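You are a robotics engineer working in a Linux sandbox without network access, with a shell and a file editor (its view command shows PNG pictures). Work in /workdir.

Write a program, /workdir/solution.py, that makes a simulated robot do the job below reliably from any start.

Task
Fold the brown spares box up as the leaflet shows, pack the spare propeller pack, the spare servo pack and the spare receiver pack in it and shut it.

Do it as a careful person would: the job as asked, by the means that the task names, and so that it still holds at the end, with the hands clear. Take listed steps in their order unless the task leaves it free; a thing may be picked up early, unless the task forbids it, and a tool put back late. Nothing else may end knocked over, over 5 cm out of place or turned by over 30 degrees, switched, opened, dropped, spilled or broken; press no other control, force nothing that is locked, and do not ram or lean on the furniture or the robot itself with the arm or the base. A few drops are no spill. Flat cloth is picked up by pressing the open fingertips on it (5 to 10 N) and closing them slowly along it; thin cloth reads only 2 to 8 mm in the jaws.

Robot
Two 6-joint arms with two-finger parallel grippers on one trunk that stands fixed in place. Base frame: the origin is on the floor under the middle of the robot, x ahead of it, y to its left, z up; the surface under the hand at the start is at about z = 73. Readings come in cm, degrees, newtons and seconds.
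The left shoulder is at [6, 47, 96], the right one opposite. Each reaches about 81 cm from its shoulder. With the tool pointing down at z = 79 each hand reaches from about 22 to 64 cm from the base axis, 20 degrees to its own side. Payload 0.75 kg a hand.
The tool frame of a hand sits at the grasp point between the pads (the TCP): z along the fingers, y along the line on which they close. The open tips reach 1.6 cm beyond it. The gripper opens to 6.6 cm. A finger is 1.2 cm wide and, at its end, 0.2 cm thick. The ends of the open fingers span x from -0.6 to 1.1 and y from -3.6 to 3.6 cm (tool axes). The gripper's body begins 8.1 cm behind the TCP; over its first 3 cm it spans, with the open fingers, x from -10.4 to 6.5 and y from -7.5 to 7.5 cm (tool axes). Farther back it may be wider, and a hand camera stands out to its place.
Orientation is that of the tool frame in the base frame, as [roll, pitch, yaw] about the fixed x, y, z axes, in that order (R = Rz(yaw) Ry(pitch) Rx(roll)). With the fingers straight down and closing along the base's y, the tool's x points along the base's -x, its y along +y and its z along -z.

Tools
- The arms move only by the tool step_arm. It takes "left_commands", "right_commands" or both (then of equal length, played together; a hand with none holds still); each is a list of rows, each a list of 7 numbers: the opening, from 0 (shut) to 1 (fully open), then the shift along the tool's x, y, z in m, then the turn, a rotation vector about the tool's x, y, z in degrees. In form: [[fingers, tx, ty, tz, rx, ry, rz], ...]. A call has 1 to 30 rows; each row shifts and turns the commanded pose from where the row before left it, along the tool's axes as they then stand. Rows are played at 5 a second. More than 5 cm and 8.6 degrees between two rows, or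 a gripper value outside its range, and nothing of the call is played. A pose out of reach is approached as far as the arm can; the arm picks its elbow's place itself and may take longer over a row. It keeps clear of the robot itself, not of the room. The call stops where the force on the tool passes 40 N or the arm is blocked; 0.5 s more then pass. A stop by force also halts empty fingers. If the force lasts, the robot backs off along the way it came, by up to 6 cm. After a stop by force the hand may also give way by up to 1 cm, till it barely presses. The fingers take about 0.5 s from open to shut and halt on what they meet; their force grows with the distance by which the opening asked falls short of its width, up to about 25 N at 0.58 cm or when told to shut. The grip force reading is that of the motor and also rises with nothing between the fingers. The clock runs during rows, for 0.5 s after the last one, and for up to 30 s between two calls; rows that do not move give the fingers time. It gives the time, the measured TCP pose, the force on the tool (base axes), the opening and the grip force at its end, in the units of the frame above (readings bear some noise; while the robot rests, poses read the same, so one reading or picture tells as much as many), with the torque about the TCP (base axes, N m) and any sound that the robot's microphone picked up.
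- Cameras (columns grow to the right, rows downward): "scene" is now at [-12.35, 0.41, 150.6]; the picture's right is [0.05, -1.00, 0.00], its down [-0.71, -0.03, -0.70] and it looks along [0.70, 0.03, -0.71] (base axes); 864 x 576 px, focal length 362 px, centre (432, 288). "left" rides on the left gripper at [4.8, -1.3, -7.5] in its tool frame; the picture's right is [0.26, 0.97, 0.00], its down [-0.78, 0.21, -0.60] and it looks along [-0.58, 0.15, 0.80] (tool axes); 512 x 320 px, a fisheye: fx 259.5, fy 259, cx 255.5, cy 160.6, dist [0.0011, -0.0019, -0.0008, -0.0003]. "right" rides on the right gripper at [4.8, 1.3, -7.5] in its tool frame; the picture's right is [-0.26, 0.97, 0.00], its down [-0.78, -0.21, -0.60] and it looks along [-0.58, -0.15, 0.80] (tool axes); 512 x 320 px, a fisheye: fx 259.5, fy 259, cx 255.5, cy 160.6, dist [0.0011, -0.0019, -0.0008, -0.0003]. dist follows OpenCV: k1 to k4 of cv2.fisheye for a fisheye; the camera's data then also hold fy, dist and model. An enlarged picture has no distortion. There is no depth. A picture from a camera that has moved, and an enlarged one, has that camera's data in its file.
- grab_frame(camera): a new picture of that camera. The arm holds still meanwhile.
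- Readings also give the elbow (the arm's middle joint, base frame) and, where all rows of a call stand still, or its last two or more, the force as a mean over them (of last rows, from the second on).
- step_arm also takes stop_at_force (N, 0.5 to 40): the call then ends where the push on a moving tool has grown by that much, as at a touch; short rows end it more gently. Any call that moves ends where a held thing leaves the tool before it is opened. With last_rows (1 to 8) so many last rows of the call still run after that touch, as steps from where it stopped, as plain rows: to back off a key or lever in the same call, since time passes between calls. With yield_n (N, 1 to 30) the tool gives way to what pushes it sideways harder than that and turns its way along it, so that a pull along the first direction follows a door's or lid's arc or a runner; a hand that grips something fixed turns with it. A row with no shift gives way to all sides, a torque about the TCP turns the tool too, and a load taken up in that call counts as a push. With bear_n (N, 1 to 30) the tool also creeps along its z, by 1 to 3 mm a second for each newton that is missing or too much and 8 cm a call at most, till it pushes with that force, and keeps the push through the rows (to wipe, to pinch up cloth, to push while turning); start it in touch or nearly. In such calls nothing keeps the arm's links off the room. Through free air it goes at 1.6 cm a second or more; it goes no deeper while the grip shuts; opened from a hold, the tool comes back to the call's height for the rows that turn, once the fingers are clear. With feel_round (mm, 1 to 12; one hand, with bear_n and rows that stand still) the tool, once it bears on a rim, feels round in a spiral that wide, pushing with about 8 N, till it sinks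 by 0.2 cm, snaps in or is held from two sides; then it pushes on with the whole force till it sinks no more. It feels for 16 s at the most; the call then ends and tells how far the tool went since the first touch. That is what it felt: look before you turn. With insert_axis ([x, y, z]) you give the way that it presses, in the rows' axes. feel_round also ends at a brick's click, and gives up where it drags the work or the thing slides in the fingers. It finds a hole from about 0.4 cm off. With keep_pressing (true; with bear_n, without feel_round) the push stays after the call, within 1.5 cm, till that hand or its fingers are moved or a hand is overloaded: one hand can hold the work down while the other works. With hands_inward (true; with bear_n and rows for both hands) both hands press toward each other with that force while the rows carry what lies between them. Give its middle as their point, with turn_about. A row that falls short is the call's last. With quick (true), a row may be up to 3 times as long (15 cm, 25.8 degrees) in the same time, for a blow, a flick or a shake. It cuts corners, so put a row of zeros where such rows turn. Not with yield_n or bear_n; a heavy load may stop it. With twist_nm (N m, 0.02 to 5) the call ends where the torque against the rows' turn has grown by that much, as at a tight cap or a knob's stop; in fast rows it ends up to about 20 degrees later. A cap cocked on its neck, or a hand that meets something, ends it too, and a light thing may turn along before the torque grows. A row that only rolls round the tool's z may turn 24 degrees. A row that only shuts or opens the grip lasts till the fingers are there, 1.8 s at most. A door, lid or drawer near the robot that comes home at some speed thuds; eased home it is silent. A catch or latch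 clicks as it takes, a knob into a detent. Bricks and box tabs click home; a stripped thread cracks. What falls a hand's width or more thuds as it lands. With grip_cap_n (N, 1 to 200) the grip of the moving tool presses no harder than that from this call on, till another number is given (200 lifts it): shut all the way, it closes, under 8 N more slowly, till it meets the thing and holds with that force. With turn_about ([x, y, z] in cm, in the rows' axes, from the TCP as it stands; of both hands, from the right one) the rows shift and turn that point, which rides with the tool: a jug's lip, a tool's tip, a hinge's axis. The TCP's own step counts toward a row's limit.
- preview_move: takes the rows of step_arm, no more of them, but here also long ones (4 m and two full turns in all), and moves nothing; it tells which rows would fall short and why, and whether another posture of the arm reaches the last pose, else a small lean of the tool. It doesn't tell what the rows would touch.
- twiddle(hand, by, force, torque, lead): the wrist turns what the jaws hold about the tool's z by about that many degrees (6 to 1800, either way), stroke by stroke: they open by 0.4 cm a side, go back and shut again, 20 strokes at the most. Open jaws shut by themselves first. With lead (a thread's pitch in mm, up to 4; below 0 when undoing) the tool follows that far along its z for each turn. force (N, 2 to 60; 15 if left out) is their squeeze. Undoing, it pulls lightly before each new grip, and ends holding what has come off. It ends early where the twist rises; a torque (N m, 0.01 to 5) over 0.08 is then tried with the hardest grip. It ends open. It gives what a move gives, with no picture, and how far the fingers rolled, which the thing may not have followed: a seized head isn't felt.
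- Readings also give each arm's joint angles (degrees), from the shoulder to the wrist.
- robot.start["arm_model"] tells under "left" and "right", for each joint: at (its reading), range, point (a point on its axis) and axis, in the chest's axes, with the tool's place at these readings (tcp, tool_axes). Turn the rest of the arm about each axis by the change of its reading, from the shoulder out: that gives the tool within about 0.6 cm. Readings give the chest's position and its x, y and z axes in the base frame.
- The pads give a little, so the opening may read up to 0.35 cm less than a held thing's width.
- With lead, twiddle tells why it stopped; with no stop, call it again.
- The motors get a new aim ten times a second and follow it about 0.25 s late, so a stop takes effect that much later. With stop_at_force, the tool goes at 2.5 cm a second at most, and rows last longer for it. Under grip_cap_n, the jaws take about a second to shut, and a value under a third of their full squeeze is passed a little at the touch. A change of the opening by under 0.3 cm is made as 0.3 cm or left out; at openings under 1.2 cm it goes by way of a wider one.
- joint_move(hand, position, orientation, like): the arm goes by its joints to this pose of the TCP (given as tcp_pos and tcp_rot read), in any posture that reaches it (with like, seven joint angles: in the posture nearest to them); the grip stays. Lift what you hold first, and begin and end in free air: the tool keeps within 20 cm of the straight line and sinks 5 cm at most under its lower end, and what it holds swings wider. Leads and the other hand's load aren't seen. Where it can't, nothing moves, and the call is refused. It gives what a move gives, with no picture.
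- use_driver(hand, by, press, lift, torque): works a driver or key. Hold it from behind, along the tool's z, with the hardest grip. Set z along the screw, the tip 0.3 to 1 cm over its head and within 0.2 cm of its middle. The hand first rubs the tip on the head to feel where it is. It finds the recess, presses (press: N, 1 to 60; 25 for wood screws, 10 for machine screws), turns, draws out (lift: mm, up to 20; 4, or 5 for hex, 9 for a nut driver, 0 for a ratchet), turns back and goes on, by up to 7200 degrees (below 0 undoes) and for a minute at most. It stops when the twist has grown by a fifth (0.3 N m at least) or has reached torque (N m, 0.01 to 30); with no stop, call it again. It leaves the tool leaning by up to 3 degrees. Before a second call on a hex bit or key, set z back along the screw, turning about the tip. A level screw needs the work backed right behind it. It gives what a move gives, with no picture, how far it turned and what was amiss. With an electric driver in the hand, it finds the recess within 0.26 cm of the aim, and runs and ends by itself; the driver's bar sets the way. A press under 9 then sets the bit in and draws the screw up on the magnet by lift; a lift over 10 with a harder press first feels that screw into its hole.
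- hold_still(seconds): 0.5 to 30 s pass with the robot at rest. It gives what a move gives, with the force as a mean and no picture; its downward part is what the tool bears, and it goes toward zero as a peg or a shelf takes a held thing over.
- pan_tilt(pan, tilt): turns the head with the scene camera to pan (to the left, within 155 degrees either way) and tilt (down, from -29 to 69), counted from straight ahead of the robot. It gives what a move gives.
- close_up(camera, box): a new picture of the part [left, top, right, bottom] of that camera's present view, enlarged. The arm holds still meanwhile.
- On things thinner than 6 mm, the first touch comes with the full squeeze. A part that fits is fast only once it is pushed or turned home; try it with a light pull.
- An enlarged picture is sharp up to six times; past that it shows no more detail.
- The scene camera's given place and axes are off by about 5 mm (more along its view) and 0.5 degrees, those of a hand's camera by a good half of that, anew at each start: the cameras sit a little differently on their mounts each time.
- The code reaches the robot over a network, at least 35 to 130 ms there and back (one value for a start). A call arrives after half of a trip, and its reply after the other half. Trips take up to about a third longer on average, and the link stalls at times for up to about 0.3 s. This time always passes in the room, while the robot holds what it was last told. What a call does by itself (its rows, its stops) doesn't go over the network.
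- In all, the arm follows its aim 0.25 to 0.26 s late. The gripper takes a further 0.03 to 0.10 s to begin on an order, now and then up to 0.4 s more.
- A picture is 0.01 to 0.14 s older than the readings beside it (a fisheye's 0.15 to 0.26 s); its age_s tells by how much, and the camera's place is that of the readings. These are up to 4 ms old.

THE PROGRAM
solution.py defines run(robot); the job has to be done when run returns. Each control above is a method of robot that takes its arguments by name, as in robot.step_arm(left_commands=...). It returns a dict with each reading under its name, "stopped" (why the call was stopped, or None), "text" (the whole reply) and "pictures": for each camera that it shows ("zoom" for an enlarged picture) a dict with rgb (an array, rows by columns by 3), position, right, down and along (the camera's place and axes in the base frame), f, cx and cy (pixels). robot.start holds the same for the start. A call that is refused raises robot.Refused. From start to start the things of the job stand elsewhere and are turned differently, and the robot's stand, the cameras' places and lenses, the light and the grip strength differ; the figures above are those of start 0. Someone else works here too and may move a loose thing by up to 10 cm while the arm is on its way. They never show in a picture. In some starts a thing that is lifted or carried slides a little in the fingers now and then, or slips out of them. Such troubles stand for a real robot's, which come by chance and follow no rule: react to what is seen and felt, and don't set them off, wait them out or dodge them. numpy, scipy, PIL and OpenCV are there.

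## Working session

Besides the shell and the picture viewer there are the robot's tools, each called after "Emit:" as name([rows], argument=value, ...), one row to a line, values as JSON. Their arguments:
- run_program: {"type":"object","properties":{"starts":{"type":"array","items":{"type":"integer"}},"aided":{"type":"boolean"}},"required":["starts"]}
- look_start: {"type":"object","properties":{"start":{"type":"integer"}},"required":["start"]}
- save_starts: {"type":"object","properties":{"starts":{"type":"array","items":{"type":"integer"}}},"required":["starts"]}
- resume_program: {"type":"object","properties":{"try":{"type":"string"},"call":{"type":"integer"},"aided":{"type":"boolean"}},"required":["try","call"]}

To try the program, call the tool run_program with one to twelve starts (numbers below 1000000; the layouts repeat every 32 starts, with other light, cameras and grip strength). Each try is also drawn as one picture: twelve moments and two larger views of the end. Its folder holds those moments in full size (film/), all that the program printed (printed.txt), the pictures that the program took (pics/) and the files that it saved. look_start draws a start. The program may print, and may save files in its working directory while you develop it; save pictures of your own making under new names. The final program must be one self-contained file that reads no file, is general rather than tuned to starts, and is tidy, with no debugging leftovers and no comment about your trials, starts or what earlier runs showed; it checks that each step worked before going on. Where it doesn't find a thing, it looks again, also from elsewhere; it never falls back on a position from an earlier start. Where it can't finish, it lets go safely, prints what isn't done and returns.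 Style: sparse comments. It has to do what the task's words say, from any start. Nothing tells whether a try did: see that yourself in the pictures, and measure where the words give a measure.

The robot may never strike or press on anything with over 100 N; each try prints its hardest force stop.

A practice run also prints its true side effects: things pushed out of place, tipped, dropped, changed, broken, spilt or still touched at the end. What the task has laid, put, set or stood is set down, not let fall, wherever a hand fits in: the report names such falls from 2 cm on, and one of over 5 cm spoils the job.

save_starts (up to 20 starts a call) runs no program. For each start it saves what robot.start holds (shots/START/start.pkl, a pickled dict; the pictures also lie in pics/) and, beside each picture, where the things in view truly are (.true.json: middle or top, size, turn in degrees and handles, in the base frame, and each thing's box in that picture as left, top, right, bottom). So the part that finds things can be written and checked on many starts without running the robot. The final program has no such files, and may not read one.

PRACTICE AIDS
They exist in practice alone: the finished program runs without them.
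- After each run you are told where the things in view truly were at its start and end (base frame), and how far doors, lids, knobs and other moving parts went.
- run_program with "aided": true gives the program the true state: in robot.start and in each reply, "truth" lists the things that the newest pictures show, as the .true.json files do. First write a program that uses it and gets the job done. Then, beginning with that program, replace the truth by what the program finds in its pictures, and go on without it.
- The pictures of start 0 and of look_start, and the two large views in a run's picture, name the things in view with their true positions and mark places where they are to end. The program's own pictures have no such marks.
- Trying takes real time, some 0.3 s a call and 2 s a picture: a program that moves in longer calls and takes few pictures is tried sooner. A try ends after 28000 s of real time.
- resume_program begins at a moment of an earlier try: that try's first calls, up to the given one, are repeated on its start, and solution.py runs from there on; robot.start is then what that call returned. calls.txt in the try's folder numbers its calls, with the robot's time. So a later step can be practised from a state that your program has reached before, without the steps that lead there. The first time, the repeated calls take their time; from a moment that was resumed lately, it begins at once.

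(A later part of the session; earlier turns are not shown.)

Emit:
resume_program(try="063_start15", call=144, aided=true)

```text
start 15: the program ran to its end; ended at 322 s after 73 calls; force stops 0; side effects: spares box is still touched; picture: runs/065_start15/film.png
truly, at the start (base frame, cm): brown spares box middle [41.1, 14.0, 73.1], turned -172.0 degrees; spare propeller pack middle [50.9, -26.5, 73.9], turned -162.0 degrees; brown spares box inside top [41.2, 13.8, 73.3], turned -172.0 degrees; spare servo pack middle [56.9, 33.7, 74.0], turned 95.0 degrees; spare receiver pack middle [44.8, 43.8, 74.0], turned 141.0 degrees; brown spares box right back ear middle [31.8, 1.1, 73.1], turned to 0.0 degrees (shut 90.0, open 0.0); brown spares box right lid wing middle [34.3, -10.0, 73.1], turned to 0.0 degrees (shut 90.0, open 0.0); brown spares box right side middle [30.2, 12.4, 73.1], turned to 0.0 degrees (shut 90.0, open 0.0); brown spares box back wall middle [42.7, 2.5, 73.1], turned to -0.0 degrees (shut 90.0, open 0.0); brown spares box lid middle [44.2, -8.4, 73.1], turned to 0.0 degrees (shut 90.0, open 0.0); brown spares box inner wall middle [38.8, 30.7, 73.1], turned to 0.0 degrees (shut 90.0, open 0.0); brown spares box wall top middle [39.2, 28.0, 73.1], turned to -0.0 degrees (shut 90.0, open 0.0); brown spares box right front ear middle [28.6, 24.1, 73.1], turned to -0.0 degrees (shut 90.0, open 0.0); brown spares box front wall middle [39.6, 25.4, 73.1], turned to -0.0 degrees (shut 90.0, open 0.0); brown spares box lid flap middle [45.7, -18.8, 73.1], turned to 0.0 degrees (shut 90.0, open 0.0); brown spares box left back ear middle [53.6, 4.1, 73.1], turned to 0.0 degrees (shut 90.0, open 0.0)
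truly, at the end (base frame, cm): brown spares box middle [36.4, 2.5, 73.1], turned -177.0 degrees; spare propeller pack middle [57.9, -29.1, 73.9], turned -135.0 degrees; brown spares box inside top [36.4, 2.3, 73.3], turned -177.0 degrees; spare servo pack middle [56.9, 33.7, 74.0], turned 95.0 degrees; spare receiver pack middle [44.8, 43.8, 74.0], turned 141.0 degrees; brown spares box left side middle [47.4, 3.1, 73.1], turned to 0.0 degrees (shut 90.0, open 0.0); brown spares box left front ear middle [46.8, 14.8, 73.2], turned to 0.0 degrees (shut 90.0, open 0.0); brown spares box right side middle [27.6, 2.0, 75.5], turned to 87.3 degrees (shut 90.0, open 0.0); brown spares box back wall middle [37.0, -9.0, 73.2], turned to 0.1 degrees (shut 90.0, open 0.0); brown spares box front wall middle [35.8, 14.0, 73.2], turned to 0.4 degrees (shut 90.0, open 0.0); brown spares box left back ear middle [48.0, -8.4, 73.2], turned to 0.7 degrees (shut 90.0, open 0.0); brown spares box wall top middle [35.6, 16.7, 73.2], turned to -0.0 degrees (shut 90.0, open 0.0); brown spares box right back ear middle [27.4, -9.3, 75.4], turned to -19.1 degrees (shut 90.0, open 0.0); brown spares box right front ear middle [26.1, 13.5, 75.5], turned to -18.9 degrees (shut 90.0, open 0.0); brown spares box inner wall middle [35.5, 19.3, 73.2], turned to -0.0 degrees (shut 90.0, open 0.0); brown spares box lid middle [37.6, -20.0, 73.2], turned to -0.1 degrees (shut 90.0, open 0.0)
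truly, parts that move: brown spares box right back ear turns from 90 (shut) to 0 (open) degrees: 0 at the start, -19.2 to 0 on the way, -19.1 at the end; brown spares box right lid wing turns from 90 (shut) to 0 (open) degrees: 0 at the start, 0 to 0.4 on the way, 0.4 at the end; brown spares box right side turns from 90 (shut) to 0 (open) degrees: 0 at the start, 0 to 87.8 on the way, 87.3 at the end; brown spares box back wall turns from 90 (shut) to 0 (open) degrees: -0 at the start, -0 to 0.1 on the way, 0.1 at the end; brown spares box lid turns from 90 (shut) to 0 (open) degrees: 0 at the start, -0.1 to 0 on the way, -0.1 at the end; brown spares box inner wall turns from 90 (shut) to 0 (open) degrees: 0 at the start, 0 to 0 on the way, -0 at the end; brown spares box wall top turns from 90 (shut) to 0 (open) degrees: -0 at the start, -0 to -0 on the way, -0 at the end; brown spares box right front ear turns from 90 (shut) to 0 (open) degrees: -0 at the start, -19.2 to -0 on the way, -18.9 at the end
 149 look 44.5,6.1,176 e[0.2 -0.3 -0.6] q0.86 rs=88 rfe=-19 rbe=-19
 153 look 38.5,3.0,178 e[0.1 -0.2 -0.4] q0.75 
 162 look 37.2,2.4,179 e[0.1 -0.2 0] q0.75 
17 12 12 20 13 2 | floor 0.08 edge 13.44 0.07 [20 0.2 7] [2.4 3.4 -0.3] -> 12.98 0.67 [11 6 -5] [-11 0.5 17] 7.4
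12 12 12 20 13 2 | floor 0.10 edge 13.32 0.05 [20 -3.2 7] [1.1 3.9 -0.6] -> 12.93 1.20 [10 -2.2 -3.4] [-5 0.8 18] 0.0
 181 look 36.9,2.3,180 e[0.1 -0.3 -0.6] q0.72 
8 12 12 20 13 2 | floor 0.07 edge 13.35 0.08 [14 -2.7 7] [1.4 3.2 -0.1] -> 10.86 1.56 [6 -6 -2.2] [-6 -1 18] 0.3
12 6 12 20 13 2 | floor 0.09 edge 13.32 0.05 [13 2 2.7] [1.1 3.6 -0.5] -> 13.25 0.99 [13 2.9 -6] [-7 -2.1 19] 12.0
12 12 3 20 13 2 | floor 0.06 edge 13.35 0.06 [18 -2.8 6] [1.3 2.8 -0.3] -> 13.07 0.85 [12 2.2 -5] [-8 -2.9 18] 9.6
12 12 12 20 25 2 | floor 0.06 edge 13.43 0.06 [18 -1.9 7] [2 4.6 -0.3] -> 13.26 0.97 [10 4.5 -6] [-6 0.4 17] 11.2
12 12 12 20 0 2 | floor 0.10 edge 13.17 0.07 [16 -1.6 6] [-0.4 3.7 -0.3] -> 8.95 0.94 [5 -4.6 -3.5] [-5 1.6 16] 0.0
 211 look 36.5,2.3,182 e[0.1 -0.2 -0.7] q0.72 
12 12 12 12 13 2 | floor 0.01 edge 13.36 -0.00 [12 2.6 6] [1.3 3.9 -0.3] -> 9.01 1.28 [0.1 -0.6 -2.1] [-8 -1.1 18] 0.0
```

```bash
cd /workdir; ls; ls src dev; wc -l src/*
```

```text
__pycache__
bak
dev
pics
runs
shots
solution.py
src
start0
dev:
ba.py
back.py
blank.py
body.py
cal.py
dbg.py
dbg2.py
dry.py
dry2.py
exp1.py
exp2.py
exp3.py
exp4.py
exp5.py
fitcal.py
fitk.py
geo.py
go.sh
kin.py
last.sh
lib.py
lib2.py
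mk.sh
mk2.sh
mont.py
motion.py
off.py
pack.py
plot.py
plotcal.py
pnp.py
r.py
r2.py
rect.py
rect2.py
scan.py
see.py
sub.py
tops.py
tray.py
warm.py

src:
a_kin.py
b_motion.py
c_blank.py
d_see.py
e_job.py
f_fold.py
g_back.py
h_pack.py
   69 src/a_kin.py
  178 src/b_motion.py
   84 src/c_blank.py
  296 src/d_see.py
  150 src/e_job.py
  281 src/f_fold.py
  134 src/g_back.py
  234 src/h_pack.py
 1426 total
```

```bash
cd /workdir; cat src/a_kin.py src/b_motion.py src/c_blank.py
```

```text
import re

import cv2
import numpy as np
from scipy.spatial.transform import Rotation as Rot

UPPER, FORE, HAND, BEND = 30.585, 30.0, 19.97, np.radians(11.23)
TOOL = np.array([[0, 0, 1.], [0, 1, 0], [-1, 0, 0]])
LIMITS = np.radians([[-175, 175], [-104, 70], [2, 178], [-175, 175], [-105, 126], [-175, 175]])


def rx(a):
    c, s = np.cos(a), np.sin(a)
    return np.array([[1, 0, 0], [0, c, -s], [0, s, c]])


def ry(a):
    c, s = np.cos(a), np.sin(a)
    return np.array([[c, 0, s], [0, 1, 0], [-s, 0, c]])


def rz(a):
    c, s = np.cos(a), np.sin(a)
    return np.array([[c, -s, 0], [s, c, 0], [0, 0, 1]])


def wrap(a):
    return (a + np.pi) % (2 * np.pi) - np.pi


class Chain:
    def __init__(self, shoulder):
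        self.s = np.array(shoulder, float)

    def fk(self, q, jac=False):
        A = rz(q[0])
        elbow = self.s + A @ ry(q[1] + BEND) @ [0, 0, UPPER]
        B = A @ ry(q[1] + q[2] - np.pi / 2)
        wrist = elbow + B[:, 0] * FORE
        C = B @ rx(q[3])
        D = C @ ry(q[4])
        p = wrist + D[:, 0] * HAND
        R = D @ rx(q[5]) @ TOOL
        if not jac:
            return p, R
        axes = np.array([[0, 0, 1], A[:, 1], A[:, 1], B[:, 0], C[:, 1], D[:, 0]])
        pts = np.array([self.s, self.s, elbow, wrist, wrist, wrist])
        return p, R, np.vstack([np.cross(axes, p - pts).T, axes.T])

    def ik(self, p, R, near=None):
        w = p - R[:, 2] * HAND - self.s
        d = np.linalg.norm(w)
        if d > UPPER + FORE - 0.02:
            return None
        q0 = np.arctan2(w[1], w[0])
        up = np.arctan2(w[2], np.hypot(w[0], w[1]))
        a = np.arccos((UPPER ** 2 + d * d - FORE ** 2) / (2 * UPPER * d))
        b = np.arccos((FORE ** 2 + d * d - UPPER ** 2) / (2 * FORE * d))
        q1 = np.pi / 2 - up - a - BEND
        q2 = b - up - q1 + np.pi / 2
        M = (rz(q0) @ ry(b - up)).T @ R @ TOOL.T
        q4 = np.arccos(np.clip(M[0, 0], -1, 1))
        q3, q5 = np.arctan2(M[1, 0], -M[2, 0]), np.arctan2(M[0, 1], M[0, 2])
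        q = np.array([q0, q1, q2, q3, q4, q5])
        if near is not None:
            f = np.array([q0, q1, q2, wrap(q3 + np.pi), -q4, wrap(q5 + np.pi)])
            if np.abs(f - near).sum() < np.abs(q - near).sum():
                return f
        return q


TIP, JAW, OPEN = np.array([0.25, 0, 1.6]), 3.3, 6.6
STIFF = np.array([72, 225, 240, 58, 85, 20])
UP, NONE = np.array([0, 0, 1.]), np.zeros(3)


class Stuck(Exception):
    pass


def unit(v):
    return np.asarray(v, float) / np.linalg.norm(v)


def tan(degrees):
    return np.tan(np.radians(degrees))


def sincos(degrees):
    return np.sin(np.radians(degrees)), np.cos(np.radians(degrees))


def spin(axis, degrees):
    return Rot.from_rotvec(unit(axis) * np.radians(degrees)).as_matrix()


def tool(along, across):
    z = unit(along)
    y = unit(np.asarray(across, float) - z * (z @ across))
    return np.c_[np.cross(y, z), y, z]


def turn_between(A, B):
    return Rot.from_matrix(A.T @ B).as_rotvec()


class Hand:
    """Plans in true fingertip poses; commands allow for joint offsets, sag, friction and a wanted push."""

    def __init__(self, side, name):
        self.side, self.name = side, name
        self.chain = Chain([6, 47 * side, 96])
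        self.signs = np.array([-side, 1, 1, -side, 1, -side])
        self.fix = np.zeros(15)  # shift and turn of the camera, joint offsets, shift of the shoulder
        self.cmd = self.tip = self.R = self.q = None
        self.lead, self.force, self.grip = np.zeros(6), NONE, 1.0

    def corrected(self, q, p, R, fix):
        (p0, R0), (p1, R1) = self.chain.fk(q), self.chain.fk(q + np.radians(fix[6:12]))
        return p1 + fix[12:] + R1 @ R0.T @ (p - p0), R1 @ R0.T @ R

    def joints(self, tip, R, near=None):
        q = self.chain.ik(tip - R @ TIP - self.fix[12:], R, near)
        if q is None:
            raise Stuck(f'the {self.name} hand cannot reach {np.round(tip)}')
        return q - np.radians(self.fix[6:12])

    def finger(self, which):
        return self.at + self.facing[:, 1] * which * self.gap / 2

    def sag(self, q):
        _, R, J = self.chain.fk(q, True)
        lever = J[2] + np.cross(J[3:].T, -12 * R[:, 2])[:, 2]
        return np.radians(lever * [0, 0.025, 0.016, 0.1, 0.06, 0]), lever, R, J

    def command(self, q, force):
        sag, lever, R, J = self.sag(q)
        band = np.radians([0.27, 0.014 * abs(lever[1]), 0.34, 0.12, 0.15, 0.12])
        self.lead = np.clip(self.lead + 4 * (q - self.q), -band, band)
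        self.q = q
        aim = q + sag + self.lead + (J[:3] + np.cross(J[3:].T, R @ TIP).T).T @ force / 100 / STIFF
        if (aim < LIMITS[:, 0]).any() or (aim > LIMITS[:, 1]).any():
            raise Stuck(f'the {self.name} arm is at the end of a joint')
        return self.chain.fk(aim)

    def restart(self, q, tip, R):
        self.q, self.tip, self.R, self.lead, self.force = q, tip, R, np.zeros(6), NONE
        self.cmd = self.command(q, NONE)

    def rows(self, path):
        out = []
        for w in path:
            R, force, grip = w.get('R', self.R), w.get('force', self.force), w.get('grip', self.grip)
            tip = w.get('tip', self.tip) - R[:, 1] * w.get('finger', 0) * JAW * grip
            t0, R0, f0, g0 = self.tip, self.R, self.force, self.grip
            turn = turn_between(R0, R)
            n = max(np.linalg.norm(tip - t0) * 5 / w.get('speed', 10), np.degrees(np.linalg.norm(turn)) / 6.5,
                    np.linalg.norm(force - f0) / 3, w.get('rows', 1))
            for s in np.linspace(0, 1, int(np.ceil(n - 1e-6)) + 1)[1:]:
                q = self.joints(t0 + (tip - t0) * s, R0 @ Rot.from_rotvec(turn * s).as_matrix(), self.q)
                out.append((g0 + (grip - g0) * s, *self.command(q, f0 + (force - f0) * s)))
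            self.tip, self.R, self.force, self.grip = tip, R, force, grip
        return out


def relative_rows(start, poses, flip):
    rows, (p0, R0) = [], start
    for grip, p, R in poses:
        step, turn = p - p0, turn_between(R0, R)
        m = int(np.ceil(max(np.linalg.norm(step) / 4.8, np.degrees(np.linalg.norm(turn)) / 8.4, 1e-6)))
        for _ in range(m):
            shift, roll = flip @ R0.T @ step / m / 100, flip[1, 1] * flip @ np.degrees(turn / m)
            rows.append([float(v) for v in (np.clip(grip, 0, 1), *shift, *roll)])
            R0 = R0 @ Rot.from_rotvec(turn / m).as_matrix()
        p0 = p
    return rows


class Rig:
    """Hand A works at the front of the box, B at the lid. With mirrored, left and right swap."""

    def __init__(self, robot, reply, mirrored=False):
        self.robot, self.clicks = robot, 0
        self.flip = np.diag([1., -1 if mirrored else 1, 1])
        self.hands = self.A, self.B = [Hand(side, 'left' if side * self.flip[1, 1] > 0 else 'right') for side in (1, -1)]
        self.head, self.last = np.zeros(6), reply
        self.sync()

    def call(self, control, **arguments):
        try:
            reply = getattr(self.robot, control)(**arguments)
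        except self.robot.Refused as refusal:
            raise Stuck(f'{control} was refused: {refusal}') from None
        self.clicks += reply['text'].count('click')
        if 'left_tcp_pos' in reply:
            self.read(reply)
        return reply

    def read(self, reply):
        self.last, M = reply, self.flip
        for h in self.hands:
            h.now = np.radians(np.delete(reply[h.name + '_joint angles'], 2)) * h.signs
            R = M @ Rot.from_euler('xyz', reply[h.name + '_tcp_rot'], degrees=True).as_matrix() @ M
            p, h.facing = h.corrected(h.now, M @ reply[h.name + '_tcp_pos'], R, h.fix)
            h.at, h.gap = p + h.facing @ TIP, reply[h.name + '_finger_gap']
            h.felt = M @ reply.get(h.name + '_mean force', reply[h.name + '_wrist_force'])

    def sync(self):
        self.read(self.last)
        for h in self.hands:
            h.restart(h.now, h.at, h.facing)

    def jump(self, h, tip, R):
        h.restart(h.joints(tip, R), tip, R)
        (p, R), M = h.cmd, self.flip
        reply = self.call('joint_move', hand=h.name, position=(M @ p).tolist(), orientation=Rot.from_matrix(M @ R @ M).as_euler('xyz', degrees=True).tolist(),
                          like=np.insert(np.degrees(h.q) * h.signs, 2, 0).tolist())
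        if reply['stopped']:
            raise Stuck(reply['stopped'])

    def move(self, a=(), b=()):
        poses = {h: h.rows(path) for h, path in zip(self.hands, (a, b)) if len(path) or h.force.any()}
        n = max(map(len, poses.values()))
        for h, p in poses.items():
            p += [p[-1] if p else (h.grip, *h.cmd)] * (n - len(p))
        k = 0
        while k < n:
            for size in range(min(30, n - k), 0, -1):
                rows = {h: relative_rows(h.cmd, p[k:k + size], self.flip) for h, p in poses.items()}
                count = max(map(len, rows.values()))
                if count <= 30:
                    break
            reply = self.call('step_arm', **{h.name + '_commands': r + [[r[-1][0]] + [0] * 6] * (count - len(r)) for h, r in rows.items()})
            stopped = reply['stopped'] or next((line for line in reply['text'].splitlines() if 'out of reach' in line), '')
            if 'left the tool' in stopped:
                for h in poses:
                    h.cmd = h.chain.fk(h.now + h.sag(h.now)[0])
                k += max(1, min(size, int(re.search(r'row (\d+)', stopped)[1])) - 1)
            elif stopped:
                raise Stuck(stopped)
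            else:
                k += size
                for h, p in poses.items():
                    h.cmd = p[k - 1][1:]

    def go(self, h, path, other=()):
        self.move(*((path, other) if h is self.A else (other, path)))


TABLE, CARD = 73.0, 0.3


def blank_panels():
    """name: (parent, a point of the crease, its axis, outline), in the flat blank's axes: x to the right, y to the lid."""
    X, Y = np.eye(3)[:2]

    def both(*half):
        return [*half, *((-x, y) for x, y in half[::-1])]
    panels = {
        'base': (None, None, None, both((8.65, -9.15), (8.65, 9.15))),
        'front': ('base', (0, -9.15), -X, both((8.8, -13.85), (8.8, -9.15))),
        'top': ('front', (0, -13.85), -X, both((8.5, -14.55), (8.5, -13.85))),
        'inner': ('top', (0, -14.55), -X, both((3.15, -19.15), (3.3, -19.45), (6.3, -19.45), (6.45, -19.15), (8.1, -19.15), (8.4, -14.55))),
        'back': ('base', (0, 9.15), X, both((8.65, 9.15), (8.65, 13.85))),
        'lid': ('back', (0, 13.85), X, both((8.25, 13.85), (8.25, 31.15))),
        'flap': ('lid', (0, 31.15), X, both((7.7, 31.15), (6.55, 34.9)))}
    for s in (1, -1):
        for name, parent, point, axis, outline in (
                ('side', 'base', (8.65, 0), -s * Y, [(8.65, -8.85), (13.4, -8.85), (13.4, 8.8), (8.65, 8.8)]),
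                ('front ear', ('side', s), (0, -8.85), -X, [(8.9, -14.92), (12.1, -14.92), (13.15, -12.9), (13.15, -8.85), (8.9, -8.85)]),
                ('back ear', ('side', s), (0, 8.8), X, [(9, 8.8), (13.17, 8.8), (13.17, 12.25), (12.15, 14.15), (9, 14.15)]),
                ('wing', 'lid', (8.25, 0), -s * Y, [(8.25, 14.45), (9.05, 14.6), (9.85, 15.15), (10.95, 16.45), (12.1, 18.6), (12.1, 28.9), (8.25, 30.3)])):
            panels[name, s] = (parent, (point[0] * s, point[1]), axis, [(x * s, y) for x, y in outline[::s]])
    return panels


def rim_samples(step=.55):
    rows = []
    for k, outline in enumerate(OUTLINES):
        for a, b in zip(outline, np.roll(outline, -1, 0)):
            length, t = np.linalg.norm(b - a), unit(b - a)
            n = round(length / step) if length > .5 else 0
            rows += [(k, *(a + (b - a) * (i + .5) / n), CARD / 2, *t, 0, t[1], -t[0], 0, 0, 0, 1) for i in range(n)]
    rows = np.array(rows)
    return rows[:, 0].astype(int), rows[:, 1:].reshape(-1, 4, 3)


PANELS = blank_panels()
NAMES = list(PANELS)
OUTLINES = [np.array(panel[3], float) for panel in PANELS.values()]
RIM_PANEL, RIM = rim_samples()  # for each sample: point, tangent, outward normal, face normal


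def shape_of(pose, angles):
    """Each panel's turn and shift, for the base at pose (x, y, yaw) and the creases at these angles."""
    placed = {'base': (rz(np.radians(pose[2])), np.array([pose[0], pose[1], TABLE]))}
    for name in NAMES[1:]:
        parent, point, axis, _ = PANELS[name]
        R, t = placed[parent]
        S, c = (rx(np.radians(angles.get(name, 0)) * axis[0]) if axis[0] else ry(np.radians(angles.get(name, 0)) * axis[1])), np.array([*point, CARD / 2])
        placed[name] = (R @ S, t + R @ (c - S @ c))
    return [np.array(part) for part in zip(*placed.values())]


def points(shape, panel, local):
    return np.einsum('nij,nj->ni', shape[0][panel], local) + shape[1][panel]


def corners(shape):
    return [np.c_[outline, np.full(len(outline), CARD / 2)] @ R.T + t for outline, R, t in zip(OUTLINES, *shape)]


def inside(outline, xy):
    (xa, ya), (xb, yb) = outline.T[..., None], np.roll(outline, -1, 0).T[..., None]
    x, y = xy.T
    return (((ya > y) != (yb > y)) & (x < xa + (y - ya) * (xb - xa) / (yb - ya + 1e-12))).sum(0) % 2 == 1


def cast(shape, eye, X):
    """How far beyond X each ray from the eye first meets card."""
    far = np.linalg.norm(X - eye, axis=1)
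    depth = np.full(len(X), np.inf)
    for outline, R, t in zip(OUTLINES, *shape):
        o, d = (eye - t) @ R, (X - eye) @ R / far[:, None]
        for z in (0, CARD / 2, CARD):
            s = (z - o[2]) / (d[:, 2] + 1e-12)
            xy = o[:2] + d[:, :2] * s[:, None]
            near = np.flatnonzero((s > 0) & (s < depth) & (xy > outline.min(0)).all(1) & (xy < outline.max(0)).all(1))
            near = near[inside(outline, xy[near])]
            depth[near] = s[near]
    return depth - far
```

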